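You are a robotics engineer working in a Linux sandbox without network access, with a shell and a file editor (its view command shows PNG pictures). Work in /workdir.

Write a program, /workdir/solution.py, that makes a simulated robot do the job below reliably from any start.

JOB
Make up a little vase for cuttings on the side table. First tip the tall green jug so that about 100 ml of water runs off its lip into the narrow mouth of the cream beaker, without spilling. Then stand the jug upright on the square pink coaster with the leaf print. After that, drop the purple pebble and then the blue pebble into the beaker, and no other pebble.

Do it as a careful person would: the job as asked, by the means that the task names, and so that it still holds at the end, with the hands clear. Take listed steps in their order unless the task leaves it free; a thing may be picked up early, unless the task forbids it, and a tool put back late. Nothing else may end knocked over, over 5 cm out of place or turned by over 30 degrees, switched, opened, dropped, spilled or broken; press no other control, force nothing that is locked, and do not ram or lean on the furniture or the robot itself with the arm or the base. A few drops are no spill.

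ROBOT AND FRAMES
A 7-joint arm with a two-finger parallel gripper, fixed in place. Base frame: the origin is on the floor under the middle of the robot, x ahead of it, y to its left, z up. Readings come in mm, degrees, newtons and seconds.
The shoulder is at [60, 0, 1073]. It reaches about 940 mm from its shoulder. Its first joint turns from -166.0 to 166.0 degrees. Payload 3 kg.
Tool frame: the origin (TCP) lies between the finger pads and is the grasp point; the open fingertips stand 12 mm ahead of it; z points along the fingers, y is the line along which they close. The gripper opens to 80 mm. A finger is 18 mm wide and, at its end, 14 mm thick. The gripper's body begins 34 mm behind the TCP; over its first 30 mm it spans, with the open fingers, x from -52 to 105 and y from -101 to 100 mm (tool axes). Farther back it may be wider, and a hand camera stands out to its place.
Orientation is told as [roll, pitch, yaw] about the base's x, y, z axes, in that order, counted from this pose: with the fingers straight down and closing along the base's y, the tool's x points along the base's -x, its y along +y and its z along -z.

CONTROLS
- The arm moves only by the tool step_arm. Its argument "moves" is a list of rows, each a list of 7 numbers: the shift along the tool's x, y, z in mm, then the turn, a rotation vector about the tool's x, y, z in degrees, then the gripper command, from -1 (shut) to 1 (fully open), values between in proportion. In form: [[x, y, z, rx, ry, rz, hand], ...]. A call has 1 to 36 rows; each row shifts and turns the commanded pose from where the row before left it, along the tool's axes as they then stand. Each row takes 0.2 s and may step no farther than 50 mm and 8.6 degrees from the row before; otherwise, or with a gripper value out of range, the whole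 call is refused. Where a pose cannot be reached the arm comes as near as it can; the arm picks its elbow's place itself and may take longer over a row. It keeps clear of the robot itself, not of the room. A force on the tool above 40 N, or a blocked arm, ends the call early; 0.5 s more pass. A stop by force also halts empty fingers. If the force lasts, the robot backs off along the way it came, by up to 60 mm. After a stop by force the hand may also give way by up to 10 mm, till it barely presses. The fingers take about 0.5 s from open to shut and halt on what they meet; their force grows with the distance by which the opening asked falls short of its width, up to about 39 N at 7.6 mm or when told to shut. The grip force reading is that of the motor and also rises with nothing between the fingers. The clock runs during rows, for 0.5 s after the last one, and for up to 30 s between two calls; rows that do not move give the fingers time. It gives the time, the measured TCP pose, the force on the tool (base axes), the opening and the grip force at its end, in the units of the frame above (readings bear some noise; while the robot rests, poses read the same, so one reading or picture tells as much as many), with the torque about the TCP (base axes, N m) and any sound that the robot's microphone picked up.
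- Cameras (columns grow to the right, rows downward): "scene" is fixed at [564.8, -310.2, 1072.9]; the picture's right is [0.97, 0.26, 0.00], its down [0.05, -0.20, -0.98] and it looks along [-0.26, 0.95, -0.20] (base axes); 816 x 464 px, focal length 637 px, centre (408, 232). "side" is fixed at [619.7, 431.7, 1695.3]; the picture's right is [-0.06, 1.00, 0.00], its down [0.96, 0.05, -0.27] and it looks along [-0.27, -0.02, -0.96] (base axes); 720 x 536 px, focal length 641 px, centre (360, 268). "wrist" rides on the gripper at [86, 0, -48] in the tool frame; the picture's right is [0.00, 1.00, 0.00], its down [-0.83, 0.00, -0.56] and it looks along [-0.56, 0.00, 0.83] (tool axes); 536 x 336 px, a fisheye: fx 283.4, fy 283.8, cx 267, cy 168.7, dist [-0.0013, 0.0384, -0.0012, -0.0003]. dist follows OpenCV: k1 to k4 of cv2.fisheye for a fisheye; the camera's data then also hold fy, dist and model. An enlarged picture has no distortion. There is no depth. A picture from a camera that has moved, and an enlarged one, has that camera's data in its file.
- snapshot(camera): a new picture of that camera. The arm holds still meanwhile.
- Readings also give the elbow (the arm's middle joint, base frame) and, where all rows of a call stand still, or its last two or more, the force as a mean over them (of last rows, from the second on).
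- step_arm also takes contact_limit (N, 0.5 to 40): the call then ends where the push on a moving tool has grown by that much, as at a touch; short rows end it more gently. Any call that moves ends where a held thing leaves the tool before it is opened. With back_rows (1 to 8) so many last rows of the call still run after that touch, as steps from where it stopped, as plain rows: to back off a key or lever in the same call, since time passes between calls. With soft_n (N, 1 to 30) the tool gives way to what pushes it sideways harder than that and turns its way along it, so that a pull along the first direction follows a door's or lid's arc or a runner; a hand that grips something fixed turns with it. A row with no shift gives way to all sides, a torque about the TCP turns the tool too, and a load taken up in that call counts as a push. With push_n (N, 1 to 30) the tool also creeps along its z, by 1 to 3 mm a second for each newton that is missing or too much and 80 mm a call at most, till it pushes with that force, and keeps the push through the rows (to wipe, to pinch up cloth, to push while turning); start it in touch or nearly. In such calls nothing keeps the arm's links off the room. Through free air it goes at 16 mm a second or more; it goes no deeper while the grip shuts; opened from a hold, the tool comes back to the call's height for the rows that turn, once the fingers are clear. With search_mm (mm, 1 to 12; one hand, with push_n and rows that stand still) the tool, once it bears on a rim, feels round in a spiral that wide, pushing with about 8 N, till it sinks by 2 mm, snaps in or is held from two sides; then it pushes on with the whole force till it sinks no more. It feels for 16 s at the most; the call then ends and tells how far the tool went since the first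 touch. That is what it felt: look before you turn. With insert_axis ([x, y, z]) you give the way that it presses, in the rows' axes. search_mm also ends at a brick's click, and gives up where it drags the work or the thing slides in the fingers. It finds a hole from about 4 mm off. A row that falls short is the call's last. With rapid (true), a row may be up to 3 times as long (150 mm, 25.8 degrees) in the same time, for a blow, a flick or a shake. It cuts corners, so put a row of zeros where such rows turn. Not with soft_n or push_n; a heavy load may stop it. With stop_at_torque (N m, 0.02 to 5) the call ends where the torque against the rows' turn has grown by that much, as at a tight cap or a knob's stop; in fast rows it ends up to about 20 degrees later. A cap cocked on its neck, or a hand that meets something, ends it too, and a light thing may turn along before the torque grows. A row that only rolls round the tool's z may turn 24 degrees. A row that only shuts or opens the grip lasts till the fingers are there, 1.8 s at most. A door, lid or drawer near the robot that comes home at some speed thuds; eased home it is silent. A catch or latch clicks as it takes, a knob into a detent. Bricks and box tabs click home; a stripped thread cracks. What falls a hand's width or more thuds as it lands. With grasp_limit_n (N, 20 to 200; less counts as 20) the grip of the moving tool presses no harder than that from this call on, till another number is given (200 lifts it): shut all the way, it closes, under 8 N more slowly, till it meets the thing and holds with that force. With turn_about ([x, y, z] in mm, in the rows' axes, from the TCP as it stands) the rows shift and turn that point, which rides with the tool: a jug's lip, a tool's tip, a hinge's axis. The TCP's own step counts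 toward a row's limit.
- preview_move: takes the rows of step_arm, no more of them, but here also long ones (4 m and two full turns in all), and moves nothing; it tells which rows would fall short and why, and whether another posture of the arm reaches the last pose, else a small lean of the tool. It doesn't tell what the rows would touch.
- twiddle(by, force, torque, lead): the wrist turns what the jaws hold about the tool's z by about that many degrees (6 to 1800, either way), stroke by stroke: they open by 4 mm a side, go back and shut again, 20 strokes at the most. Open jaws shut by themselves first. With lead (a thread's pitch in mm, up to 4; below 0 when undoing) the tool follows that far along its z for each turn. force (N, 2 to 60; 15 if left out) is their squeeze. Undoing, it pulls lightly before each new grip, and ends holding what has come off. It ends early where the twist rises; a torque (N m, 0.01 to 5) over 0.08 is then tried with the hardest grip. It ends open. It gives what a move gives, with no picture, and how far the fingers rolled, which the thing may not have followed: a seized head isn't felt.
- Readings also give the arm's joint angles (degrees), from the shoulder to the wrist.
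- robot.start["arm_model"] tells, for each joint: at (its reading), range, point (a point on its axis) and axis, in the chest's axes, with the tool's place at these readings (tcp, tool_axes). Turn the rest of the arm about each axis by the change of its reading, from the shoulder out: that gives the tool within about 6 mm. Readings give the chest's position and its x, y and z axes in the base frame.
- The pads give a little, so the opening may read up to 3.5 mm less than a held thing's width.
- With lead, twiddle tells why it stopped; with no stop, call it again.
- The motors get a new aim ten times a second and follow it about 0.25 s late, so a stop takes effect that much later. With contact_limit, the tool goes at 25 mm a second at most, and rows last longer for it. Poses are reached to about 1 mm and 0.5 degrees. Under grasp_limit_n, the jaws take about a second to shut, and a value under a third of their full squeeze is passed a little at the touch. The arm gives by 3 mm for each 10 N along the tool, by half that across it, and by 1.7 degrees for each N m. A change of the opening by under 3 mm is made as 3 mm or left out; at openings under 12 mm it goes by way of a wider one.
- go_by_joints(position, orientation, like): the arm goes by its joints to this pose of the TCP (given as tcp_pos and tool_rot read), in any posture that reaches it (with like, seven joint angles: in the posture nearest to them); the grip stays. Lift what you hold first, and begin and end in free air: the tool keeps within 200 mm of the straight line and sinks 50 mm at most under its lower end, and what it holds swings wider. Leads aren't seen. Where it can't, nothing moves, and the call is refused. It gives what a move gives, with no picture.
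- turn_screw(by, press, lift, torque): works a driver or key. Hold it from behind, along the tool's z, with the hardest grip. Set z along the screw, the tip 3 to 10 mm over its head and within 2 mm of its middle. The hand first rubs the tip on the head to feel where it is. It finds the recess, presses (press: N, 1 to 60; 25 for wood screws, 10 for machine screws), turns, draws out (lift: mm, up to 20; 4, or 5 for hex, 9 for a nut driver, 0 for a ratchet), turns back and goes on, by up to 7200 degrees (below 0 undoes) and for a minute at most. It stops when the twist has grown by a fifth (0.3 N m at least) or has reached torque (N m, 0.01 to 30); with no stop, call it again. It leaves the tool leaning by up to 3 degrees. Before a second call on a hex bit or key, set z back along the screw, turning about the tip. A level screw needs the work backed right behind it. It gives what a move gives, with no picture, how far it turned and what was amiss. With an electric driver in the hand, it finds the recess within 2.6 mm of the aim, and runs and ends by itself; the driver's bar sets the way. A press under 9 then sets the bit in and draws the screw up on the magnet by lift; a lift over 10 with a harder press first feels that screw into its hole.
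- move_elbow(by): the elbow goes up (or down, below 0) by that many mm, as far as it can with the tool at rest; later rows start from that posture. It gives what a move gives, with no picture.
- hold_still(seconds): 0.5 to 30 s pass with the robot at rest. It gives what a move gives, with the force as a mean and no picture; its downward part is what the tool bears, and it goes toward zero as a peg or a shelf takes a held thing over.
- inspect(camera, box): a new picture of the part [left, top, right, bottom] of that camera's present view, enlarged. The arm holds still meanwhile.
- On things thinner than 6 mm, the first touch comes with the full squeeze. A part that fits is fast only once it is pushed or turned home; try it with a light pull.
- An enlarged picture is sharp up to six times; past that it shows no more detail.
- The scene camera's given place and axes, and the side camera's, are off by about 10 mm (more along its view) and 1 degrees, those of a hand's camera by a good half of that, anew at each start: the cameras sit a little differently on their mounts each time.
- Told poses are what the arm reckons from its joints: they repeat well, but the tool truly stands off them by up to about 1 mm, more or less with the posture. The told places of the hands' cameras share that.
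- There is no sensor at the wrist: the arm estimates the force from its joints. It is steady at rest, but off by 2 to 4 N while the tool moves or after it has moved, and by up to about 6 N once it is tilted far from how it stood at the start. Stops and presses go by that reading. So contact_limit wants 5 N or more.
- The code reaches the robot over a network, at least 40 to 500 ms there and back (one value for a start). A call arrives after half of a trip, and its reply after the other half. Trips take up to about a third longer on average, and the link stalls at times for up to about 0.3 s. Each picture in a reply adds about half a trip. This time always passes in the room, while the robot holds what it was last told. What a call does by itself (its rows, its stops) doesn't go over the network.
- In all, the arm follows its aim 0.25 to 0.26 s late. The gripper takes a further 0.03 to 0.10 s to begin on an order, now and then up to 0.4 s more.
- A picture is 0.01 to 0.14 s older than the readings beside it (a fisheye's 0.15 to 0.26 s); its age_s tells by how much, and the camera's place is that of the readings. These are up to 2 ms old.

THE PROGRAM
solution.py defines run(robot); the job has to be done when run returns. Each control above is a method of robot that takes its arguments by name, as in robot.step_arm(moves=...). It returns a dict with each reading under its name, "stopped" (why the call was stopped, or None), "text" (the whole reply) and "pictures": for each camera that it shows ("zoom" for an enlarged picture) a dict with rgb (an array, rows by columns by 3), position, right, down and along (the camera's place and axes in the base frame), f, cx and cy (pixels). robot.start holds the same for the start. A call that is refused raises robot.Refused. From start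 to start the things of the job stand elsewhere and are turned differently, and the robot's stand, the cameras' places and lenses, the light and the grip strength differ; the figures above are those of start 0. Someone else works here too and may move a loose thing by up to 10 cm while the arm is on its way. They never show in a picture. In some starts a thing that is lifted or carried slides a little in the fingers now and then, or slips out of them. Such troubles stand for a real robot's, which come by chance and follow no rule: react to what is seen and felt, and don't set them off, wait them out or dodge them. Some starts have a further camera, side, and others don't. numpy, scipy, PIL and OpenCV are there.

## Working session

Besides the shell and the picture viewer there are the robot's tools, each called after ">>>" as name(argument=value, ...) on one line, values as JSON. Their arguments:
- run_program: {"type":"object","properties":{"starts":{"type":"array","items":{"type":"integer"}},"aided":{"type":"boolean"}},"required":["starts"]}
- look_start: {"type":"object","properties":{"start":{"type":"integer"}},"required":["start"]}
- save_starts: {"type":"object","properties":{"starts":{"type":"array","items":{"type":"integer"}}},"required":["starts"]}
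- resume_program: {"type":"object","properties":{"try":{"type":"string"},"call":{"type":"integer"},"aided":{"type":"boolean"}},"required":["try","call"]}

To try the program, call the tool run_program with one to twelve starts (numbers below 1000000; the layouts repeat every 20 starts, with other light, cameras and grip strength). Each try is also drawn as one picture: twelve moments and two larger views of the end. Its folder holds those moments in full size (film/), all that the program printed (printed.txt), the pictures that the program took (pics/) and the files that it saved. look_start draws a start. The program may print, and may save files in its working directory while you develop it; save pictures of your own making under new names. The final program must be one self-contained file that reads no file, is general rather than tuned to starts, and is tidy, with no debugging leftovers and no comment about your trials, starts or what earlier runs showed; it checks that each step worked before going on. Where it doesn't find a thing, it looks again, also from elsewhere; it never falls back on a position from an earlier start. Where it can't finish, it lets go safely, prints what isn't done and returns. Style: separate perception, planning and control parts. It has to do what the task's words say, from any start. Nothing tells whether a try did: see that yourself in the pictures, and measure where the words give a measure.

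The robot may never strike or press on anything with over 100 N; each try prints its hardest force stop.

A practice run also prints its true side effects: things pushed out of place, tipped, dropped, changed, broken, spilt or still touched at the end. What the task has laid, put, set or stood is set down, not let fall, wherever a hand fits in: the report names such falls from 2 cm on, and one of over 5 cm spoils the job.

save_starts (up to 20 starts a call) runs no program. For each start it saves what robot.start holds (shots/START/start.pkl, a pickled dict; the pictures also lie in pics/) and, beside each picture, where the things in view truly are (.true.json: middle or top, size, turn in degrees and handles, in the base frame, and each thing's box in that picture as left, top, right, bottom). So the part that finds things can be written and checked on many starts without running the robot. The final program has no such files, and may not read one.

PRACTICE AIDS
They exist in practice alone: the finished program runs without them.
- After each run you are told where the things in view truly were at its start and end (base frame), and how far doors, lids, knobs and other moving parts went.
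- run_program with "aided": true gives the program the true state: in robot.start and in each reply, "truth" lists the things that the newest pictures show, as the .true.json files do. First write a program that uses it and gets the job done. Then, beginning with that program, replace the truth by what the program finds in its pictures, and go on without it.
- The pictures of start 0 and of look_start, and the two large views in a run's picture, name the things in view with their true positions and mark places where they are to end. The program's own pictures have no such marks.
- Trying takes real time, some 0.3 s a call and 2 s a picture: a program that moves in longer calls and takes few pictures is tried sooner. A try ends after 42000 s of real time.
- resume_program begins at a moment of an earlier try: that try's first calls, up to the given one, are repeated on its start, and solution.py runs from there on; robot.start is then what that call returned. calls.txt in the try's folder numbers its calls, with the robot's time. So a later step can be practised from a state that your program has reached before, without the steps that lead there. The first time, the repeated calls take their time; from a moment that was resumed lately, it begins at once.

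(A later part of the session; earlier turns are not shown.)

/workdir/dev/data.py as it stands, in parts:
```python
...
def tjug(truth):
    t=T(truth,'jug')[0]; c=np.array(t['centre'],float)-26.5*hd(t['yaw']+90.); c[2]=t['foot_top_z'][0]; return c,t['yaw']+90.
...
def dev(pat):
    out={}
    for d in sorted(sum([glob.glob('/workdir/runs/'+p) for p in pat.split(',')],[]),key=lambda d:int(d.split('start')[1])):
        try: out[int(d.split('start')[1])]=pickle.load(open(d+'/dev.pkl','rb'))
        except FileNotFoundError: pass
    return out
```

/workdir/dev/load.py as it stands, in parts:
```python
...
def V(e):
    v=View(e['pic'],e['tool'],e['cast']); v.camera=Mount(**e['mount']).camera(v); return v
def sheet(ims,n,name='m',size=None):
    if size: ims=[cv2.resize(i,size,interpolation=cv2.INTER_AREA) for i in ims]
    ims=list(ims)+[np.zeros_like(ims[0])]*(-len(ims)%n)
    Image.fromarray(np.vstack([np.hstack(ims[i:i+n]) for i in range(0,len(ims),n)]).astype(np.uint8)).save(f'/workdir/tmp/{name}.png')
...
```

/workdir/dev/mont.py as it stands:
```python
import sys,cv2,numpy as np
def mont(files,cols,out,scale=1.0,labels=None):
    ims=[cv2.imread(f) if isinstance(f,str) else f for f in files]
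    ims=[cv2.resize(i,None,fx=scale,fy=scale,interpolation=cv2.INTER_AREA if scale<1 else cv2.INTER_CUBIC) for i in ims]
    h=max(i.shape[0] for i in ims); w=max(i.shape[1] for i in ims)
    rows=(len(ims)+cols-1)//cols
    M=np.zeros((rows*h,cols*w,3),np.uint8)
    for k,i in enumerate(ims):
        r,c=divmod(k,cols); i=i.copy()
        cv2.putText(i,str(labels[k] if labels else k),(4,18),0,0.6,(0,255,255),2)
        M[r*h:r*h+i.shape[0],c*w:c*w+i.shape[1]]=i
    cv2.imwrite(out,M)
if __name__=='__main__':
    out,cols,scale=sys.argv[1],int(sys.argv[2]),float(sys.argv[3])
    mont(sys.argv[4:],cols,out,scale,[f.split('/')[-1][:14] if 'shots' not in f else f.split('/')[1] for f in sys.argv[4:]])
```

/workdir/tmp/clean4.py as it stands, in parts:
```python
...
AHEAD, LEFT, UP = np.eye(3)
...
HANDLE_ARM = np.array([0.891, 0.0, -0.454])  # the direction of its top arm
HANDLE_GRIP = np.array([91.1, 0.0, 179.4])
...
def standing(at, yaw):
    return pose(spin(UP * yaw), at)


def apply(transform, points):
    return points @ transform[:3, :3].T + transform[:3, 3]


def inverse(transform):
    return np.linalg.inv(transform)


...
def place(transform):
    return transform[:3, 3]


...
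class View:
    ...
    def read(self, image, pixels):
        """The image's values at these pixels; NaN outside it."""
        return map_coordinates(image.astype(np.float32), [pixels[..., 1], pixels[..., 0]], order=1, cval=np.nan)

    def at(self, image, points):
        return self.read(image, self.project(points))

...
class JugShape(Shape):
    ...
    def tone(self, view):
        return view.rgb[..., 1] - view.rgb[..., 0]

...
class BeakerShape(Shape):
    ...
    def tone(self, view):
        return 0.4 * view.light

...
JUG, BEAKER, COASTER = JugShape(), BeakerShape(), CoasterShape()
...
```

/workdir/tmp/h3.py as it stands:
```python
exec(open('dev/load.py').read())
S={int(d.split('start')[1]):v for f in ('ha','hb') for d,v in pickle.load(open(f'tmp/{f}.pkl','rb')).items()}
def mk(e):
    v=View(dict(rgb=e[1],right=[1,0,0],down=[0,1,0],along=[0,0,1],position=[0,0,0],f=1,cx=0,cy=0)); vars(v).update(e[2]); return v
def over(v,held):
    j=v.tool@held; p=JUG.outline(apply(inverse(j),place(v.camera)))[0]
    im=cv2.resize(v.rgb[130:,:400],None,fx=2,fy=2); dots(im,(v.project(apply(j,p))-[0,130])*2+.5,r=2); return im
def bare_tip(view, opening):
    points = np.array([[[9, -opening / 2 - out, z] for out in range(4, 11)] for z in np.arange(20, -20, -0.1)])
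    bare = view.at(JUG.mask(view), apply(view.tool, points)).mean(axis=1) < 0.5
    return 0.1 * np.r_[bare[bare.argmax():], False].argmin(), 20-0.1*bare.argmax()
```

```bash
cd /workdir; cat dev/parts/c_planning.py
```

```text
# ---------------------------------------------------------------------------------------------
# Planning
# ---------------------------------------------------------------------------------------------

CAMERA_ON_TOOL = pose(axes_from(np.array([-0.562, 0.0, 0.827]), LEFT), np.array([86.0, 0.0, -48.0]))
HANDLE_OPENING, MOUTH_OPENING, PEBBLE_OPENING = 34.0, 40.0, 50.0
ROW_SECONDS, MAX_TILT = 0.2, 100.0
STACK_WITHIN = 9.5
EASY_YAW, MAX_TWIST = 225.0, 145.0  # of a hand that points down, counted from the outward bearing

# Balls (x, y, z, radius) that enclose the palm, its block, the camera and the wrist.
HAND_BALLS = np.array([[0, y, z, 25] for y in np.linspace(-78, 78, 7) for z in (-57, -85)]
                      + [[-36, 0, -64, 20], [-36, 0, -88, 20], [88, 0, -58, 26], [55, 0, -80, 20]]
                      + [[0, 0, z, 50] for z in (-135, -175, -215)], dtype=float)
# The corners of a box round the robot's stand.
STAND_LOW, STAND_HIGH = np.array([-200.0, -135.0, 0.0]), np.array([175.0, 235.0, 745.0])
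# Upright cylinders (x and z of the foot, radius, height) that enclose each thing, in its own frame.
POSTS = {JUG: [(0, 0, JUG_RADIUS, 100), (0, 100, 56, 130), (78, 60, 14, 145), (103, 125, 15, 75)],
         BEAKER: [(0, 0, BEAKER_RADIUS, BEAKER_HEIGHT)], COASTER: [],
         **{pebble: [(0, 0, 16, PEBBLE_SIZE[2])] for pebble in PEBBLES}}


def handle_grip():
    """The tool in the jug's frame: it pinches the handle's top arm from above and below.

    The arm crosses the pads diagonally, for the longest bearing, and close to the handle's
    corner, so that the lower arm leans on a finger once the jug is tipped.
    """
    return backed(pose(axes_from(-LEFT - HANDLE_ARM, HANDLE_ARM - LEFT), HANDLE_GRIP), 0.5)


def tipped(point, at, toward, tilt):
    """The jug tipped toward a bearing, with its own `point` at the place `at`."""
    return pose(spin(UP * (toward + 180)) @ spin(-LEFT * tilt), at, point)


def camera_pose(eye, target, top_toward):
    """The tool's pose whose camera looks from `eye` at `target`, its picture's top toward a bearing."""
    return pose(axes_from(target - eye, heading(top_toward - 90)), eye) @ inverse(CAMERA_ON_TOOL)


def hand_down(at, camera_toward):
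    return pose(axes_from(-UP, heading(camera_toward)), at)


def hovering(grip):
    """The tool's pose from which it closes in on a pebble."""
    return shifted(backed(grip, 30), UP * 60)


def lift_off(jug):
    """Jug poses that tip it on its toe before lifting, so that the table bears it while it hangs worst."""
    toward = yaw_of(jug) + 180
    toe = apply(jug, TOE)
    return [tipped(TOE, toe - heading(toward) * back + UP * up, toward, tilt)
            for back, up, tilt in ((20, 2.5, 14), (30, 6, 26), (30, 130, 30))]


def set_down(spot, handle):
    """Jug poses from the carrying height until it stands on `spot`; it hangs upright only when nearly down."""
    toe = apply(standing(spot, handle), TOE)
    return [tipped(TOE, toe + UP * up, handle + 180, tilt)
            for up, tilt in ((140, 26), (90, 24), (24, 16), (10, 6), (4, 2), (-1, 0))]


def pouring(beaker, toward, tilt, roll=0.0):
    """The jug with its lip over the near side of the beaker's mouth, as low as its foot allows.

    With a `roll` about its axis, its weight draws the handle deeper between the fingers.
    """
    above = 4 + 4 * max(0.0, 81 - tilt)
    lip = place(beaker) + UP * (BEAKER_HEIGHT + above) - heading(toward) * 20
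    return tipped(LIP, lip, toward, tilt) @ standing(np.zeros(3), roll)


def peeking(spot, toward, ahead, aside, tilt):
    """The jug held so that the hand's camera sees `spot` past its left side."""
    return tipped(LIP, spot + heading(toward) * ahead + heading(toward - 90) * aside + UP * 200, toward, tilt)


def drop_aim(sunk, yaw):
    """Where, from the beaker's middle, to let a pebble with that yaw fall; and by how many mm it is short of room.

    A pebble that glances off another or off the wall jolts the beaker. So it is to land squarely
    on one that lies flat near the middle, and else on the free floor beside it.
    """
    if not sunk:
        return np.zeros(3), 0.0
    offset, width, other_yaw = sunk[0]
    if width == PEBBLE_SIZE[1] and np.linalg.norm(offset) < STACK_WITHIN:
        return offset, abs(offset @ heading(yaw)) / 4
    outline = apply(standing(np.zeros(3), yaw), ring(0.5, 0, 32)[0] * PEBBLE_SIZE)
    aims = level_grid(np.zeros(3), 14, 0.5).reshape(-1, 1, 3)
    sizes = oval_size(aims + np.vstack([outline, outline / 2]) - offset, width, other_yaw)
    to_other = (sizes.min(axis=1) - 1) * width / 2
    to_wall = BEAKER_INSIDE[0, 0] - np.linalg.norm(aims + outline, axis=-1).max(axis=1)
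    short = np.maximum(0, 3 - to_other) + 2 * np.maximum(0, -to_wall) + 0.1 * np.linalg.norm(aims[:, 0], axis=1)
    return aims[short.argmin(), 0], short.min()


def posts_round(shape, thing):
    """Upright cylinders (foot, radius, height) that enclose a standing thing."""
    return [(apply(thing, np.array([out, 0.0, up])), radius, height) for out, up, radius, height in POSTS[shape]]


def best_of(choices, rate, ceiling):
    """Of (cost, choice) pairs the choice whose rating, up to `ceiling`, most exceeds its cost; and that rating."""
    best, best_rating, best_score = None, -np.inf, -np.inf
    for cost, choice in sorted(choices, key=lambda pair: pair[0]):
        if ceiling - cost <= best_score:
            break
        rating = min(ceiling, rate(choice))
        if rating - cost > best_score:
            best, best_rating, best_score = choice, rating, rating - cost
    return best, best_rating


class Flow:
    """The water in the jug: a pool that runs over the neck as over a weir."""
    HEADS = np.linspace(0.0, 30.0, 16)
    RATE = 2.1  # ml a second when the water stands 1 mm over the weir
    TRUST = 0.45  # the share of a portion's error that is put down to the jug's fill
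    # The course of a portion, a row each: 0 is the tilt at which it begins and 1 its peak.
    COURSE = np.array([0.04, 0.14, 0.28, 0.44, 0.6, 0.75, 0.87, 0.96, *[1.0] * 8,
                       0.8, 0.5, 0.24, 0.03, -0.12, -0.22, -0.28, -0.3])

    def __init__(self, ml):
        self.ml = ml

    @staticmethod
    def pool(tilt, heads):
        """The ml in the tipped jug when the water stands that high over the weir."""
        sin, cos = np.sin(np.radians(tilt)), np.cos(np.radians(tilt))
        weir = (JUG_INSIDE[2:] @ [-sin, cos]).max()
        z = np.arange(JUG_INSIDE[0, 1] + 0.5, JUG_INSIDE[2 if tilt > 80 else 3, 1])
        radius = np.interp(z, JUG_INSIDE[:, 1], JUG_INSIDE[:, 0])
        wet = np.clip((weir + np.asarray(heads)[..., None] - z * cos) / sin / radius, -1, 1)
        return (radius ** 2 * (np.arccos(-wet) + wet * np.sqrt(1 - wet ** 2))).sum(axis=-1) / 1000

    def onset(self):
        """The tilt at which the water reaches the weir."""
        return brentq(lambda tilt: self.pool(tilt, 0.0) - max(self.ml, 5.0), 30, 110)

    def tilts(self, first, peak):
        """The tilts of one portion, a row each."""
        return first + (peak - first) * self.COURSE

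    def poured(self, ml, tilts):
        """How much of `ml` runs out while the jug goes through these tilts."""
        left = ml
        for tilt in np.interp(np.arange(0, len(tilts), 0.25), np.arange(len(tilts)), tilts):
            head = np.interp(left, self.pool(tilt, self.HEADS), self.HEADS)
            left -= min(left, self.RATE * head ** 1.5 * ROW_SECONDS / 4)
        return ml - left

    def portion(self, first, wanted):
        """The tilts, from `first` on, that pour the wanted ml."""
        def excess(peak):
            return self.poured(self.ml, self.tilts(first, peak)) - wanted

        return self.tilts(first, brentq(excess, first, MAX_TILT, xtol=0.01) if excess(MAX_TILT) > 0 else MAX_TILT)

    def learn(self, tilts, came):
        """Reckons the water that is left from the ml that came out in a portion."""
        implied = brentq(lambda ml: self.poured(ml, tilts) - max(came, 1.0), 0, 2000, xtol=0.1)
        far_off = came < 3 and self.poured(self.ml, tilts) > 30
        self.ml += (1.0 if far_off else self.TRUST) * (implied - self.ml) - came


class Kinematics:
    """The arm's joints, from the model that the robot gives."""

    def __init__(self, start):
        model = start["arm_model"]
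        chest = pose(np.array(start["chest axes"], dtype=float).T, np.array(start["chest position"], dtype=float))
        self.zero = np.array(model["at"], dtype=float)
        self.low, self.high = np.array(model["range"], dtype=float).T
        self.points = apply(chest, np.array(model["point"], dtype=float))
        self.axes = unit(np.array(model["axis"], dtype=float)) @ chest[:3, :3].T
        tool_axes = Rotation.from_matrix(np.array(model["tool_axes"]).T).as_matrix()
        self.tool = chest @ pose(tool_axes, np.array(model["tcp"], dtype=float))

    def forward(self, joints):
        """The tool's pose, and a point and the axis of each joint."""
        chain, points, axes = np.eye(4), [], []
        for turn, point, axis in zip(spin(self.axes * (joints - self.zero)[:, None]), self.points, self.axes):
            points.append(apply(chain, point))
            axes.append(chain[:3, :3] @ axis)
            chain = chain @ pose(turn, point, point)
        return chain @ self.tool, np.array(points), np.array(axes)

    def solve(self, target, joints, rounds=24):
        """Joint angles near `joints` for a pose, and their room to the limits (below 0: out of reach)."""
        middle, half = (self.high + self.low) / 2, (self.high - self.low) / 2
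        for left in range(rounds, 0, -1):
            tool, points, axes = self.forward(joints)
            miss = np.r_[(place(target) - place(tool)) / 300,
                         np.radians(spin_vector(target[:3, :3] @ tool[:3, :3].T))]
            jacobian = np.vstack([np.cross(axes, place(tool) - points).T / 300, axes.T])
            pseudo = jacobian.T @ np.linalg.inv(jacobian @ jacobian.T + 1e-3 * np.eye(6))
            centring = -0.3 * ((joints - middle) / half) ** 5 * (left > 5)
            step = pseudo @ miss + (np.eye(7) - pseudo @ jacobian) @ centring
            step *= 0.35 / max(0.35, np.abs(step).max())
            joints = np.clip(joints + np.degrees(step), self.low, self.high)
        error = 300 * np.linalg.norm(miss)
        return joints, -error if error > 1.5 else float(np.minimum(joints - self.low, self.high - joints).min())


class Planner:
    """Chooses among poses by the room that they leave to the joints' limits and to the things."""

    def __init__(self, start):
        self.arm = Kinematics(start)
        self.shoulder = self.arm.points[1]
        self.limit = np.inf

    def bound(self, points, margin):
        """Whatever lies more than `margin` farther out than these points counts as a wall."""
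        self.limit = max(gap(point, self.shoulder) for point in points) + margin

    def outward(self, point):
        return bearing(point - self.shoulder)

    def within_reach(self, point, reach):
        """The point, drawn toward the shoulder if it lies farther out than `reach`."""
        return point - heading(self.outward(point)) * max(0.0, gap(point, self.shoulder) - reach)

    def clear_of_wall(self, jug):
        """The carried jug's pose, drawn back until its lip stays within bounds, and raised by as much."""
        lip = apply(jug, LIP)
        back = self.within_reach(lip, self.limit) - lip
        return shifted(jug, back + UP * np.linalg.norm(back))

    def twist(self, tool):
        """How far a hand that points down is turned from the middle of its last joint's range."""
        return wrap(yaw_of(tool) - self.outward(place(tool)) - EASY_YAW)

    def route(self, start, end):
        """Poses from one pose of the hand, pointing down, to another, the way round that the wrist allows."""
        first, last = self.twist(start), self.twist(end)
        if abs(last - first) < 100:
            return [end]
        middle = (place(start) + place(end)) / 2
        return [hand_down(middle, self.outward(middle) + EASY_YAW + (first + last) / 2), end]

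    def posture(self, tool, sideways):
        """Joint angles and their room for a pose, with the hand either sideways, as at the handle, or pointing down."""
        outward = self.outward(place(tool))
        if sideways:
            guess = [outward - 40, 45, 20, 125, 90, 95, -100]
        else:
            guess = [outward, 20, 0, 105, 0, 55, -45 - self.twist(tool)]
        return self.arm.solve(tool, np.array(guess, dtype=float))

    def room(self, tool, table, posts, opening=None, jug=None, sideways=False):
        """A score for a pose: up to 40 with room all round, below 0 if it touches or is out of reach.

        `posts` are upright cylinders (foot, radius, height); `jug` is the pose of a carried jug.
        """
        joints, margin = self.posture(tool, sideways or jug is not None)
        if margin < 0:
            return margin - 100
        _, points, _ = self.arm.forward(joints)
        centres = [apply(tool, HAND_BALLS[:, :3]), np.linspace(points[5], points[3], 4)]
        radii = [HAND_BALLS[:, 3], np.full(4, 60.0)]
        above_table = (np.vstack(centres)[:, 2] - np.hstack(radii)).min() - table
        if opening is not None:
            fingers = [[0, side * (opening / 2 + out), z] for side in (-1, 1) for out, z in ((8, 2), (13, -20))]
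            centres.append(apply(tool, np.array(fingers)))
            radii.append([10, 14, 10, 14])
        if jug is not None:
            centres.append(apply(jug, np.array([UP * 30, LIP])))
            radii.append([JUG_RADIUS + 5, 0])
        centres, radii = np.vstack(centres), np.hstack(radii)
        distances = [np.linalg.norm(centres - np.clip(centres, STAND_LOW, STAND_HIGH), axis=1),
                     self.limit - np.linalg.norm((centres - self.shoulder)[:, :2], axis=1)]
        for foot, radius, height in posts:
            x, y, z = (centres - foot).T
            distances.append(np.hypot(np.maximum(0, np.hypot(x, y) - radius), z - np.clip(z, 0, height)))
        return min(40.0, 2.5 * margin, 2 * above_table, (np.array(distances) - radii).min())

    def viewpoint(self, spot, height, twist, slant=0.0, backs=(0, 60, -60, 120, 180)):
        """A pose for looking down at a spot on the table, with the hand twisted about as asked.

        The eye stands `slant` toward its picture's top, and by one of `backs` toward the robot.
        """
        outward = self.outward(spot)

        def looking(turn, back):
            top = outward + EASY_YAW + turn
            return camera_pose(spot + UP * height + heading(top) * slant - heading(outward) * back, spot, top)

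        tool, room = best_of([(0.1 * abs(turn - twist) + 0.15 * abs(back - backs[0]), looking(turn, back))
                              for turn in {float(np.clip(twist, -125, 125)), *range(-120, 121, 40)} for back in backs],
                             lambda tool: 2 * self.room(tool, spot[2], []), 50)
        if room < 0:
            raise Trouble("the camera cannot be brought over the spot")
        return tool

    def peek_bearing(self, spot, held, ahead, aside, tilt):
        """The bearing toward which the jug is best held for a look past it at a spot."""
        def room(toward):
            jug = peeking(spot, toward, ahead, aside, tilt)
            return self.room(jug @ inverse(held), spot[2], [], jug=jug)

        return best_of([(0.2 * abs(turn - 5), self.outward(spot) + turn) for turn in range(-15, 50, 10)], room, 30)[0]

    def handle_room(self, jug, posts):
        grip = jug @ handle_grip()
        return min(self.room(tool, place(jug)[2], posts, sideways=True) for tool in (grip, backed(grip, 35)))

    def best_handle(self, spot, posts, offsets, liked, keep_off=()):
        """The handle's bearing at which a jug on `spot` is best held, and its score.

        The handle is kept away from the points `keep_off`, where the hand has to get later.
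        """
        def score(offset):
            jug = standing(spot, self.outward(spot) + offset)
            crowding = sum(max(0, 170 - gap(apply(jug, HANDLE_GRIP), point)) for point in keep_off)
            return self.handle_room(jug, posts) - 0.15 * abs(offset - liked) - 0.2 * crowding

        offset = max(offsets, key=score)
        return self.outward(spot) + offset, self.handle_room(standing(spot, self.outward(spot) + offset), posts)

    def jug_turn(self, jug, beaker, posts):
        """By how much to turn the jug where it stands before its handle can be taken."""
        offset = (yaw_of(jug) - self.outward(place(jug))) % 360
        if 160 <= offset <= 245 and self.handle_room(jug, posts) > 15:
            return 0.0
        handle, score = self.best_handle(place(jug), posts, range(170, 250, 15), 205)
        if score < 0:
            raise Trouble("there is no room to take the jug's handle")
        turn = wrap(handle - yaw_of(jug))
        to_beaker = (bearing(place(beaker) - place(jug)) - yaw_of(jug)) * np.sign(turn) % 360
        if gap(place(jug), place(beaker)) < 135 and to_beaker < abs(turn) and abs(turn) > 70:
            turn -= 360 * np.sign(turn)
        return turn if abs(turn) > 5 else 0.0

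    def pour_bearing(self, beaker, held):
        """The bearing toward which the jug is best tipped over the beaker."""
        def room(toward):
            jugs = pouring(beaker, toward, 76), pouring(beaker, toward, 97), peeking(place(beaker), toward, 45, 115, 74)
            return min(self.room(jug @ inverse(held), place(beaker)[2], [], jug=jug) for jug in jugs)

        outward = self.outward(place(beaker))
        toward, rating = best_of([(0.15 * abs(turn - 15), outward + turn) for turn in range(-5, 60, 10)], room, 40)
        if rating < -5:
            raise Trouble("the jug cannot be tipped over the beaker")
        return toward

    def pebble_grip(self, pebble, middle, posts):
        """The tool's pose at a pebble: across its width if there is room, else turned or leaning.

        It is loath to lean the wrist far to the side of the table's `middle`, where other furniture stands.
        """
        table, easy = place(pebble)[2], self.outward(place(pebble)) + EASY_YAW

        def gripping(turn, lean):
            axes = hand_down(UP, yaw_of(pebble) + turn)[:3, :3] @ spin(LEFT * lean)
            lowest = 12 * np.cos(np.radians(lean)) + 9 * abs(np.sin(np.radians(lean)))
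            return pose(axes, place(pebble) + UP * (lowest + 2.5) - 5 * axes[:, 2] * [1, 1, 0])

        def rate(tool):
            room = min(self.room(at, table, posts, PEBBLE_OPENING) for at in (tool, backed(tool, 45), hovering(tool)))
            return min(room, 2 * room - 12)

        def cost(turn, lean):
            lengthwise, askew = np.abs(np.sin(np.radians([turn, 2 * turn])))
            twist = abs(wrap(yaw_of(pebble) + turn - easy))
            aside = abs((apply(gripping(turn, lean), HAND_BALLS[-1, :3]) - middle) @ heading(self.outward(middle) + 90))
            return 12 * lengthwise + 3 * askew + 0.3 * abs(lean) + 0.02 * twist + 0.25 * max(0.0, aside - 200)

        tool, rating = best_of([(cost(turn, lean), gripping(turn, lean))
                                for turn in range(0, 360, 15) for lean in (0, 16, -16, 24, 32, 45)
                                if abs(wrap(yaw_of(pebble) + turn - easy)) < MAX_TWIST], rate, 22)
        if rating < -36:
            raise Trouble("there is no room to take the pebble")
        return tool

    def draw_in(self, grip, middle, posts):
        """Poses that draw a gripped pebble, just off the table, away from its edge as far as there is room."""
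        def room(tool):
            pebble = min(gap(place(tool), foot) - radius for foot, radius, _ in posts) - PEBBLE_SIZE[0] / 2
            hand = (self.room(backed(tool, back), middle[2], posts, PEBBLE_OPENING) for back in (0, 60))
            return min(pebble - 15, *hand)

        start = shifted(grip, UP * 4)
        needed, ends = np.clip(room(start), 4, 12), [start]
        for aside in (0, -25, 25, -50, 50):
            way = heading(bearing(middle - place(grip)) + aside)
            ends += takewhile(lambda tool: room(tool) >= needed, (shifted(start, way * mm) for mm in range(15, 91, 15)))
        return start, min(ends, key=lambda tool: max(80.0, gap(place(tool), middle)))

    def pebble_drop(self, beaker, sunk, grip, pebble, posts):
        """The tool's pose that holds a pebble level, as it lay, at the beaker's rim."""
        def choice(twist):
            turn = self.outward(beaker) + EASY_YAW + twist - yaw_of(grip)
            aim, short = drop_aim(sunk, yaw_of(pebble) + turn)
            cost = 0.05 * abs(twist - self.twist(grip)) + 8 * short
            return cost, pose(spin(UP * turn), beaker + aim + UP * (BEAKER_HEIGHT + 1.5), place(pebble)) @ grip

        return best_of(map(choice, (self.twist(grip), *np.linspace(-MAX_TWIST, MAX_TWIST, 21))),
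                       lambda drop: self.room(drop, beaker[2], posts), 30)[0]

    def crossing(self, start, end, table, posts):
        """Poses from one pose of the hand, pointing down, to another, at the lowest height that is free."""
        for height in (140, 220, 290):
            first, last = (shifted(tool, UP * max(0.0, table + height - place(tool)[2])) for tool in (start, end))
            poses = [first, *self.route(first, last)]
            way = [between(a, b, part) for a, b in zip(poses, poses[1:]) for part in (0.2, 0.4, 0.6, 0.8, 1.0)]
            if all(self.room(tool, table, posts, PEBBLE_OPENING) > 12 for tool in way):
                break
        return [*poses, end]
```

```bash
cd /workdir; cat dev/load.py; cat dev/replay.py; ls tmp/*.pkl; ls; ls runs 2>/dev/null | tail -30
```

```text
import sys; sys.path.insert(0,'/workdir/dev')
from data import *
from mont import mont
for _p in ('a_base','b_perception','c_planning','d_control'): exec(compile(open(f'/workdir/dev/parts/{_p}.py').read(),_p,'exec'))
from PIL import Image
def V(e):
    v=View(e['pic'],e['tool'],e['cast']); v.camera=Mount(**e['mount']).camera(v); return v
def sheet(ims,n,name='m',size=None):
    if size: ims=[cv2.resize(i,size,interpolation=cv2.INTER_AREA) for i in ims]
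    ims=list(ims)+[np.zeros_like(ims[0])]*(-len(ims)%n)
    Image.fromarray(np.vstack([np.hstack(ims[i:i+n]) for i in range(0,len(ims),n)]).astype(np.uint8)).save(f'/workdir/tmp/{name}.png')
def dots(im,pts,c=(255,0,0),r=1):
    for p in pts.reshape(-1,2):
        if np.isfinite(p).all() and np.abs(p).max()<1e4: cv2.circle(im,tuple(int(round(x)) for x in p),r,c,-1)
def pic(f):
    p=json.load(open(f[:-4]+'.json')); p['rgb']=np.array(Image.open(f).convert('RGB')); return p
exec(open('dev/load.py').read())
exec(compile(open('dev/parts/e_job.py').read(),'e_job','exec'))
class End(BaseException): pass
class Fake:
    class Refused(Exception): pass
    def __init__(s,d):
        s.start=shot(int(d.split('start')[1])); s.fs=[f for f in sorted(glob.glob(d+'/pics/*.png')) if '/000_' not in f]; s.i=0
        s.cam=inverse(Arm(s).tool)@View(s.start['pictures']['wrist']).camera; s.tool=Arm(s).tool; s.op=80.; s.job=None
    def rd(s):
        return dict(tcp_pos=place(s.tool).tolist(),tool_rot=Rotation.from_matrix(s.tool[:3,:3]@TOOL_DOWN.T).as_euler('xyz',degrees=True).tolist(),opening=s.op,stopped=None,gripper_force=30.)
    def step_arm(s,moves,**k):
        for m in moves: s.tool=s.tool@pose(spin(np.array(m[3:6])),np.array(m[:3]))
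        c=moves[-1][6]; s.op=(12. if s.job.sideways else 27.) if c<-.9 else min(70.,(c+1)*40)
        return s.rd()
    def go_by_joints(s,position,orientation,like):
        s.tool=pose(Rotation.from_euler('xyz',orientation,degrees=True).as_matrix()@TOOL_DOWN,np.array(position)); return s.rd()
    def hold_still(s,seconds):
        if s.i>=len(s.fs): raise End
        s.tool=View(pic(s.fs[s.i])).camera@inverse(s.cam); return s.rd()
    def snapshot(s,camera,box=None):
        f=s.fs[s.i]; s.i+=1; key='zoom' if box else camera
        if key not in f: print('OUT OF STEP',f); raise End
        return dict(pictures={key:pic(f)})
    inspect=snapshot
def replay(d,steps=('survey','take_jug','pour','stand_jug')):
    r=Fake(d); r.job=job=Job(r)
    try:
        for n in steps: getattr(job,n)() if isinstance(n,str) else n(job)
    except (End,Trouble) as e: print('end',e)
    return job
tmp/grip.pkl
tmp/ha.pkl
tmp/hb.pkl
tmp/mounts.pkl
tmp/peb.pkl
tmp/picks.pkl
tmp/rows.pkl
tmp/tables.pkl
__pycache__
dev
pics
runs
shots
solution.py
start0
tmp
152_start1059
152_start1065
152_start1071
152_start1072
152_start1088
152_start1100
152_start1103
152_start1104
152_start1116
152_start704
153_start1059
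154_start1059
155_start0
155_start10
155_start11
155_start12
155_start19
155_start2
156_start712
156_start713
156_start714
156_start715
156_start716
156_start717
156_start718
156_start719
156_start720
156_start721
156_start722
156_start723
```

```bash
cd /workdir; cat > tmp/h5.py <<'E'
exec(open('tmp/h3.py').read())
print({k:len(v) for k,v in S.items()})
e=S[720][0]; print(type(e),len(e),[type(x) for x in e])
ims=[]
for e in S[720]:
    v=mk(e); im=cv2.resize(v.rgb[150:,120:400],None,fx=1.5,fy=1.5); ims.append(im)
print(len(ims))
sheet(ims[:16],4)
E
python3 tmp/h5.py
```

```text
{712: 17, 713: 17, 714: 17, 715: 17, 716: 17, 717: 17, 718: 17, 719: 17, 720: 13, 721: 17, 722: 17, 723: 17, 1002: 17, 1050: 17, 1059: 17, 1065: 20, 1071: 17, 1072: 17, 1088: 17, 1100: 17, 1103: 17, 1104: 17, 1116: 17, 704: 17}
<class 'tuple'> 7 [<class 'int'>, <class 'numpy.ndarray'>, <class 'dict'>, <class 'numpy.ndarray'>, <class 'numpy.ndarray'>, <class 'numpy.float64'>, <class 'str'>]
13
```

View /workdir/tmp/m.png

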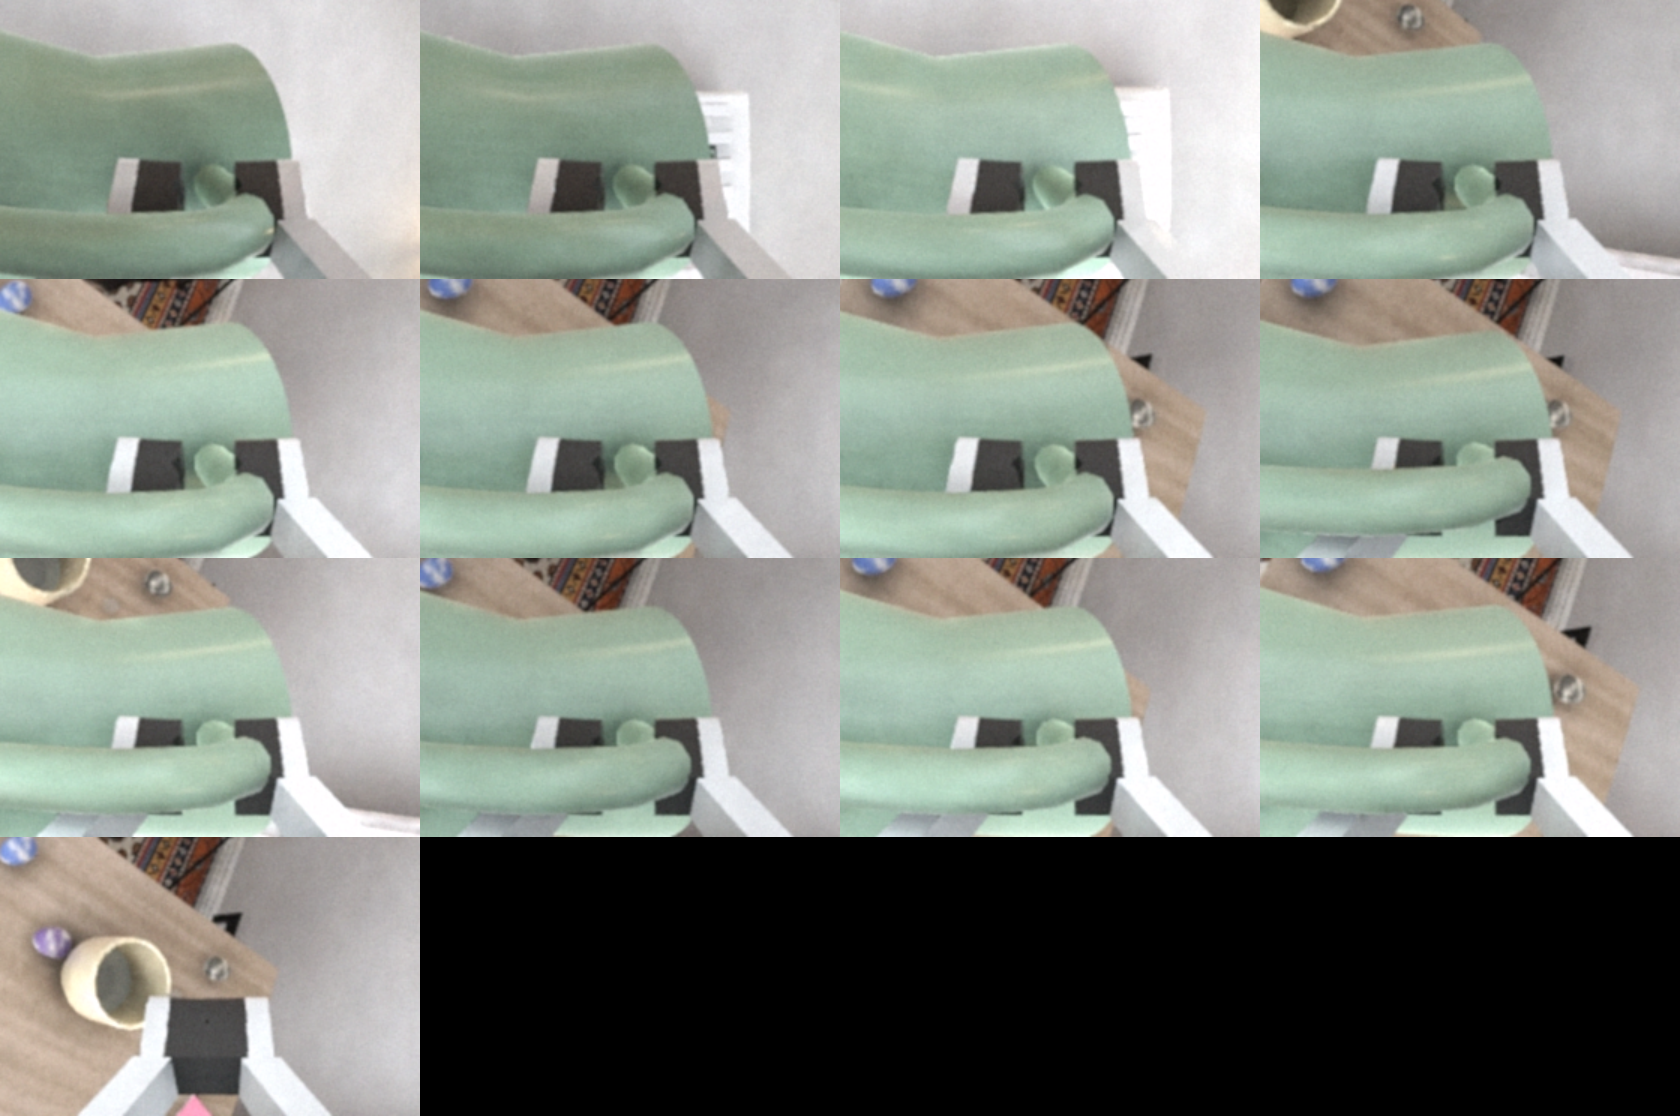

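```bash
cd /workdir; cat dev/data.py; ls tmp/h*.py; cat tmp/h4.py 2>/dev/null | head -40
```

```text
import pickle,glob,json,numpy as np
def logs(pat='02[23]_start*'):
    out={}
    for d in sorted(sum([glob.glob('/workdir/runs/'+p) for p in pat.split(',')],[]),key=lambda d:int(d.split('start')[1])):
        try: out[int(d.split('start')[1])]={e['tag']:e for e in pickle.load(open(d+'/log.pkl','rb'))}
        except FileNotFoundError: pass
    return out
def shot(s): return pickle.load(open(f'/workdir/shots/{s}/start.pkl','rb'))
def shot_truth(s,cam='scene'):
    t=json.load(open(glob.glob(f'/workdir/shots/{s}/pics/*{cam}.true.json')[0])); return t if isinstance(t,list) else t.get('things',t)
def T(truth,name): return [t for t in truth if name in t['name']]
def hd(a): return np.array([np.cos(np.radians(a)),np.sin(np.radians(a)),0.])
def tjug(truth):
    t=T(truth,'jug')[0]; c=np.array(t['centre'],float)-26.5*hd(t['yaw']+90.); c[2]=t['foot_top_z'][0]; return c,t['yaw']+90.
def tthing(t): return np.array([*t['centre'][:2],t['foot_top_z'][0]],float),t['yaw']
np.set_printoptions(precision=1,suppress=True,linewidth=200)
def dev(pat):
    out={}
    for d in sorted(sum([glob.glob('/workdir/runs/'+p) for p in pat.split(',')],[]),key=lambda d:int(d.split('start')[1])):
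        try: out[int(d.split('start')[1])]=pickle.load(open(d+'/dev.pkl','rb'))
        except FileNotFoundError: pass
    return out
tmp/h1.py
tmp/h2.py
tmp/h3.py
tmp/h5.py
```

```bash
cd /workdir; cat dev/parts/z_dev.py; ls -la runs/031_start14/ runs/101_start404/ | head -30; df -h /workdir | tail -1; free -g | head -2; nproc
```

```text
# ---- DEV HOOKS (not in the final program)
import pickle, sys, time, traceback
LOG=[]; NOTES=[]
def _who():
    f=sys._getframe(2); names=[]
    while f is not None:
        if f.f_code.co_name not in ('call','look','zoom','scene','look_down','<lambda>','run','_run','w','<genexpr>','<listcomp>') and 'solution' in f.f_code.co_filename+str(f.f_globals.get('__name__')) or f.f_globals is globals() and f.f_code.co_name not in ('call','look','zoom','scene','look_down','<lambda>','run','_run','w'): names.append(f.f_code.co_name)
        f=f.f_back
    return '/'.join(names[::-1])
_call=Arm.call
def _logged(self,control,**a):
    r=_call(self,control,**a)
    if control in ('snapshot','inspect'):
        LOG.append(dict(tag=_who()+('/zoom' if control=='inspect' else ''),pic=list(r['pictures'].values())[0],cam=a['camera'],truth=r.get('truth'),tool=self.tool,t=self.readings['time_s'],
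                        opening=self.opening,force=self.readings['gripper_force'],q=self.readings['joint angles'],held=JOB.held,mount=vars(JOB.eyes.mount),cast=JOB.eyes.cast,things={k.name:v.copy() for k,v in JOB.things.items()}))
    elif r['stopped']: print('STOP',_who(),r['time_s'],r['stopped'][:90])
    return r
Arm.call=_logged
_tinit=Trouble.__init__
def _t(self,*a): _tinit(self,*a); print('trouble@',_who(),round(JOB.arm.readings['time_s']),str(a[0])[:70])
Trouble.__init__=_t
_jinit=Job.__init__
def _j(self,robot):
    global JOB; JOB=self; _jinit(self,robot)
Job.__init__=_j
def note(**k): NOTES.append(dict(k,t=JOB.arm.readings['time_s'],n=len(LOG)))
def wrapm(cls,name,after):
    f=getattr(cls,name)
    def w(self,*a,**k):
        r=f(self,*a,**k); after(self,r,*a); return r
    setattr(cls,name,w)
wrapm(Job,'gauge_jug',lambda s,r:(note(kind='fill',ml=r),print('fill',round(r),len(s.things),end='; ')))
wrapm(Job,'gauge_beaker',lambda s,r:(note(kind='level',ml=r[0]),print('lvl',round(r[0]),end='; ')))
wrapm(Job,'pour_portion',lambda s,r,w,t:r is not None and (note(kind='portion',tilts=r,wanted=w,ml=s.flow.ml),print('pour',round(s.flow.ml),round(w),round(r[0],1),round(r.max(),1),end='; ')))
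_rg=Job.regrip
def _regrip(s): print('REGRIP',np.round(place(inverse(s.held))-s.pinch,1),end='; '); _rg(s)
Job.regrip=_regrip
wrapm(Job,'pebble_went_in',lambda s,r,*a:print('in',int(r),[(np.round(o[:2]).astype(int).tolist(),int(f)) for o,f in s.sunk],end='; '))
_run=run
def run(robot):
    try: _run(robot)
    except Exception: print(traceback.format_exc()[-900:])
    finally: pickle.dump((LOG,NOTES),open('dev.pkl','wb')); print('t',JOB.arm.readings['time_s'],'F',max(e['force'] for e in LOG))
runs/031_start14/:
total 28216
drwxr-xr-x   2 agent agent     4096 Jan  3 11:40 .
drwxr-xr-x 359 agent agent    12288 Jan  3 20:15 ..
-rw-r--r--   1 agent agent     3462 Jan  1  1970 calls.txt
-rw-r--r--   1 agent agent 27028623 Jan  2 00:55 dev.pkl
-rw-r--r--   1 agent agent  1757400 Jan  1  1970 film.png
-rw-r--r--   1 agent agent      389 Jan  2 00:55 printed.txt
-rw-r--r--   1 agent agent    76388 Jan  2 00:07 solution.py

runs/101_start404/:
total 37052
drwxr-xr-x   2 agent agent     4096 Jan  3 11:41 .
drwxr-xr-x 359 agent agent    12288 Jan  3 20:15 ..
-rw-r--r--   1 agent agent     3991 Jan  1  1970 calls.txt
-rw-r--r--   1 agent agent 35958782 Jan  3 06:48 dev.pkl
-rw-r--r--   1 agent agent  1872035 Jan  1  1970 film.png
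-rw-r--r--   1 agent agent      231 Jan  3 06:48 printed.txt
-rw-r--r--   1 agent agent    80391 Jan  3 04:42 solution.py
/dev/vda        252G  6.6G   75G   9% /
               total        used        free      shared  buff/cache   available
Mem:               3           0           2           0           1           3
2
```

```bash
cd /workdir; cat > tmp/h6.py <<'E'
exec(open('tmp/h3.py').read())
def bare_finger(view, opening):
    depths = np.arange(20.0, -20.0, -0.2)
    points = np.array([[[9, -opening / 2 - out, z] for out in range(4, 11)] for z in depths])
    green = view.at(JUG.tone(view), apply(view.tool, points)).mean(axis=1)
    bare = green < (green[depths > 5].min() + green[depths > 15].mean()) / 2
    return 0.2 * np.r_[bare[bare.argmax():], False].argmin()
for s,es in S.items():
    print(s,' '.join('%.0f'%bare_finger(mk(e),12.) for e in es))
del S
for d in sorted(glob.glob('runs/03[12]_*')+glob.glob('runs/05[45]_*')+glob.glob('runs/101_*')):
    try: L,N=pickle.load(open(d+'/dev.pkl','rb'))
    except Exception: continue
    o=[]
    for e in L:
        if e['tag'].endswith('check_hold'):
            v=V(e); o.append(('|' if 'grip_handle' in e['tag'] else '')+('p' if 'put_jug' in e['tag'] else '')+'%.0f'%bare_finger(v,e['opening']))
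    print(d[5:],'F%.0f'%max(e['force'] for e in L if e['tag'].endswith('check_hold')) if o else '',' '.join(o))
E
python3 tmp/h6.py
```

```text
712 14 14 14 14 15 14 15 14 14 14 14 14 14 14 14 14 14
713 15 16 16 16 16 16 16 16 15 15 15 16 16 15 15 15 15
714 16 16 16 16 16 16 16 16 16 16 16 16 16 16 16 16 16
715 13 13 13 13 13 13 13 13 13 12 12 12 12 12 12 10 8
716 13 13 13 13 13 13 13 13 13 13 12 13 13 13 12 12 12
717 15 15 15 15 15 15 15 15 15 15 15 16 15 15 15 15 15
718 18 17 17 18 18 18 18 18 17 18 18 18 18 17 17 17 17
719 17 17 17 17 17 17 17 16 16 16 16 16 16 16 16 16 19
720 14 14 14 14 14 14 14 9 9 9 9 9 1
721 15 15 15 15 15 15 15 14 14 15 15 14 15 14 14 14 14
722 15 15 15 15 15 15 15 15 15 15 15 15 15 15 15 15 15
723 14 14 14 15 15 15 15 15 14 15 15 15 15 14 14 14 14
1002 17 17 17 17 17 17 17 17 17 17 17 17 17 17 17 17 17
1050 14 14 14 14 14 14 14 14 14 14 14 14 14 14 14 14 14
1059 16 16 16 16 16 16 16 16 16 16 16 16 16 16 16 16 16
1065 15 16 16 16 16 16 16 16 16 16 15 15 17 17 17 18 18 18 17 17
1071 18 18 17 18 18 18 18 18 17 18 17 18 18 17 17 17 18
1072 19 19 19 20 20 20 20 20 19 20 20 20 20 19 19 19 19
1088 16 16 16 16 16 16 16 16 16 16 16 16 16 15 15 15 15
1100 14 15 16 16 16 17 16 16 16 16 16 17 16 16 16 16 16
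1103 17 17 17 17 18 18 18 17 17 18 18 18 18 17 17 17 17
1104 14 14 14 14 14 14 14 14 14 14 14 14 14 14 14 14 14
1116 14 14 14 14 14 14 14 14 14 14 14 14 14 14 14 14 14
704 15 15 15 15 15 15 15 15 15 15 15 15 15 15 14 15 15
031_start0 F23 |19 19 20 20 20 19 19
031_start1 F23 |16 16 16 16 16 15 14 14 14 14 14 14 13 13 12 12 12 12 12 12 p11 p11
031_start10 F23 |19 21 22 21 20 20 20 20 20 20 20 20 20 20 20 p21 p21
031_start12 F22 |18 19 19 19 18 18 18 17 17 17 17 17 17 17 16 p17 p17
031_start14 F23 |18 18 18 17 17 17 17 17 17 17 p17 p17
031_start15 F22 |17 17 17 17 17 17 17 17 17 17 17 17 17 17 17 p17 p17
031_start17 F22 |17 17 18 17 17 17 16 16 16 16 16 16 16 16 16 p16 p16
031_start19 F23 |17 17 16 17 16 16 17 16 16 16 p16 p17
031_start2 F23 |17 17 18 17 17 17 17 16 16 16 16 17 16 16 16 p16 p17
031_start5 F22 |16 16 16 16 16 16 16 15 15 15 p15 p15
031_start6 F23 |18 18 18 18 18 18 17 17 17 17 17 17 17 17 17 p17 p17
031_start8 F22 |15 15 15 15 16 16 16 15 15 15 p16 p16
032_start0 F23 |17 17 14 13 p13 p16 |17 17 17 17 17 17 17 17 17 17 17 17 17 17 17 p17 p18
032_start1 F23 |13 13 13 13 13 13 13 13 13 13 13 13 13 12 12 p12 p13
032_start15 F22 |16 16 16 16 16 16 16 16 16 16 16 16 16 16 15 p16 p16
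032_start23 F23 |17 17 17 12 12 11 11 11 10 7 p7 p8
032_start24 F19 |16 17 16 16 16 16 16 15 15 p15 p16 |16 16 16 16 16 16 16 15 16 15 p16 p16
032_start27 F23 |15 15 15 15 15 15 14 14 14 14 14 14 14 14 14 p15 p15
032_start29 F19 |14 14 12 11 10 10 10 10 10 10 10 10 10 10 10 p4 p5
032_start31 F23 |14 14 14 14 14 14 14 14 14 13 14 13 13 13 13 p14 p14
032_start32 F20 |17 17 17 17 17 17 17 16 16 17 17 16 16 16 16 p16 p17
032_start33 F21 |16 17 17 16 16 16 16 15 15 p15 p16 |17 17 17 17 17 18 17 17 17 p17 p18
032_start36 F28 |15 16 16 16 16 16 15 p16 p17 |14 14 14 2 2 p11
032_start38 F23 |15 15 15 15 15 15 15 14 14 14 14 14 p14 p15 |16 16 16 16 16 16 16 16 16 p16 p18
054_start40 F34 |15 16 15 15 16 16 16 16 16 16 16 15 15 15 15 p15 p15
054_start43 F22 |17 17 17 17 18 17 18 17 17 17 18 17 17 17 17 p17 p17
054_start44 F37 |16 16 16 16 16 16 16 16 16 16 16 16 16 16 15 p16 p16
054_start45 F24 |17 17 17 18 18 18 17 17 18 18 18 17 17 18 17 p17 p17
054_start47 F24 |16 16 16 16 16 16 16 16 16 16 16 16 16 16 16 p16 p16
054_start48 F41 |15 15 15 15 16 16 16 16 15 15 15 16 15 15 15 p15 p15
054_start49 F38 |17 17 17 17 17 17 17 17 17 17 17 17 17 17 17 p16 p17
054_start51 F34 |14 14 14 14 14 14 14 14 13 14 14 13 13 13 13 p13 p14
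054_start53  
054_start57 F28 |16 16 16 16 17 16 17 16 16 16 16 16 16 16 16 p16 p16
054_start58 F26 |16 16 16 16 15 15 15 15 15 15 15 15 15 15 15 p15 p15
055_start301 F36 |15 16 16 16 16 16 16 15 16 15 15 16 15 15 15 p15 p15
055_start302 F21 |16 17 16 16 17 16 16 16 16 16 16 16 16 16 16 p16 p16
055_start306 F45 |15 15 14 15 15 15 15 15 15 15 15 15 15 15 14 p15 p15
055_start312 F25 |13 13 13 13 13 13 13 12 13 13 13 13 13 12 13 p13 p13
055_start313 F38 |15 15 15 15 15 15 15 15 15 15 15 15 15 15 14 p15 p15
055_start314 F42 |14 13 13 13 14 14 14 14 14 14 p14 p15
055_start315 F27 |15 15 15 15 15 15 15 15 15 15 10 p10 p10 |14 14 14 14 14 12 12 12 12 12 p9 p9
055_start316 F30 |17 17 17 17 17 17 17 17 17 17 17 17 17 17 17 p17 p17
055_start319 F21 |16 16 16 14 p14 p22 22
055_start323 F46 |16 16 16 16 16 16 16 16 16 16 16 16 16 16 16 p16 p16
055_start331 F44 |15 16 15 15 15 15 15 15 15 15 p15 p15
101_start400 F28 |16 16 16 16 16 16 16 16 16 16 16 16 16 16 16 p16 p16
101_start402 F28 |15 16 15 15 16 15 15 15 15 15 15 15 15 15 15 p15 p15
101_start404 F23 |13 14 13 13 13 13 13 13 13 13 13 13 13 13 13 13 12 12 12 12 p13 p12
101_start405 F45 |15 15 15 15 15 15 15 15 15 15 15 15 15 15 15 p15 p15
101_start406 F38 |15 15 15 16 16 15 15 15 15 15 15 15 15 15 15 p15 p15
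101_start407 F30 |15 16 15 16 15 15 15 15 15 15 15 15 15 15 15 p15 p15
101_start408 F25 |13 13 13 13 13 13 13 13 13 13 13 13 13 13 13 p12 p12
101_start409 F33 |13 14 13 14 13 14 14 13 14 13 13 13 13 14 13 p13 p14
101_start410 F33 |13 13 13 13 13 13 13 13 13 13 13 13 13 13 13 p13 p13
101_start417 F37 |15 15 16 16 16 16 15 15 16 15 15 16 15 15 15 p15 p15
101_start418 F23 |17 17 17 18 18 18 17 17 17 18 17 17 17 17 17 p17 p17
101_start419 F42 |16 16 16 16 16 16 16 16 16 16 16 16 17 16 16 p16 p16
```

```bash
cd /workdir; cat > tmp/h7.py <<'E'
exec(open('dev/load.py').read())
def bare_finger(view, opening):
    depths = np.arange(20.0, -20.0, -0.2)
    points = np.array([[[9, -opening / 2 - out, z] for out in range(4, 11)] for z in depths])
    green = view.at(JUG.tone(view), apply(view.tool, points)).mean(axis=1)
    bare = green < (green[depths > 5].min() + green[depths > 15].mean()) / 2
    return 0.2 * np.r_[bare[bare.argmax():], False].argmin()
R=[];ims=[]
for d in sorted(glob.glob('runs/03[2]_*')+glob.glob('runs/05[45]_*')+glob.glob('runs/101_*')):
    try: L,N=pickle.load(open(d+'/dev.pkl','rb'))
    except Exception: continue
    for i,e in enumerate(L):
        if e['tag'].endswith('grip_handle/check_hold'):
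            p=L[i-1]; a,b=bare_finger(V(p),p['opening']),bare_finger(V(e),e['opening'])
            t=''
            if p.get('truth'):
                c,y=tjug(p['truth']); q=apply(inverse(standing(c,y)),place(p['tool']))-HANDLE_GRIP; t='along %.1f left %.1f'%(q@HANDLE_ARM,q@LEFT)
            print(d[5:],'%.0f'%p['opening'],'%.1f %.1f'%(a,b),t); R.append((a,b))
            if len(ims)<8: ims+= [V(p).rgb[150:,120:400],V(e).rgb[150:,120:400]]
R=np.array(R); print(np.corrcoef(R.T)[0,1],R.mean(0),R.std(0),(R[:,1]-R[:,0]).std())
sheet(ims,4)
E
python3 tmp/h7.py
```

```text
032_start0 34 17.8 17.0 along -0.3 left 0.4
032_start0 34 17.6 16.6 along -0.1 left 1.0
032_start1 34 13.8 13.0 along -0.4 left 0.9
032_start15 34 17.0 16.2 along 0.2 left -0.2
032_start23 35 19.0 17.4 along -0.3 left -0.9
032_start24 34 17.6 16.4 along 0.1 left 0.4
032_start24 34 17.4 16.4 along 0.3 left 0.6
032_start27 34 15.8 15.0 along -0.5 left 0.8
032_start29 34 15.0 14.4 along -0.2 left 0.4
032_start31 34 15.0 14.4 along 1.1 left 0.3
032_start32 34 18.2 16.8 along 0.3 left 0.4
032_start33 34 17.6 16.4 along 0.8 left 1.7
032_start33 34 18.6 17.4 along 0.6 left 0.7
032_start36 34 16.0 15.0 along 1.2 left 1.5
032_start36 34 15.2 14.2 along 0.9 left 1.9
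032_start38 34 16.4 15.0 along -0.0 left 0.6
032_start38 34 16.8 15.8 along 0.2 left 0.7
054_start40 34 16.6 15.4 along 0.5 left 0.4
054_start43 34 17.6 17.2 along -0.4 left 0.8
054_start44 34 17.2 15.8 along -0.1 left 0.5
054_start45 34 18.2 17.2 along 0.1 left -0.4
054_start47 34 17.8 16.4 along -0.2 left 0.0
054_start48 34 16.0 15.4 along 0.2 left -0.1
054_start49 34 18.2 16.8 along 0.3 left -0.9
054_start51 34 14.8 14.0 along 0.4 left 2.4
054_start57 34 17.2 16.2 along 0.5 left -0.2
054_start58 34 16.4 15.6 along -0.1 left 0.1
055_start301 34 16.2 15.4 
055_start302 34 17.4 16.4 
055_start306 34 16.0 15.0 
055_start312 34 14.6 13.0 
055_start313 34 16.2 15.0 
055_start314 34 14.8 13.6 
055_start315 34 15.8 14.6 
055_start315 34 15.0 14.0 
055_start316 34 18.0 17.0 
055_start319 34 16.6 15.8 
055_start323 34 16.8 15.8 
055_start331 35 16.2 15.4 
101_start400 34 17.4 16.0 
101_start402 34 16.4 15.2 
101_start404 34 15.0 13.4 
101_start405 34 15.4 14.8 
101_start406 34 16.2 15.4 
101_start407 34 16.4 15.4 
101_start408 34 13.8 13.2 
101_start409 34 14.8 13.4 
101_start410 34 14.0 13.0 
101_start417 34 16.4 15.4 
101_start418 34 18.2 17.2 
101_start419 34 16.8 16.0 
0.9753373248031428 [16.5 15.4] [1.3 1.2] 0.28289707916661055
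```

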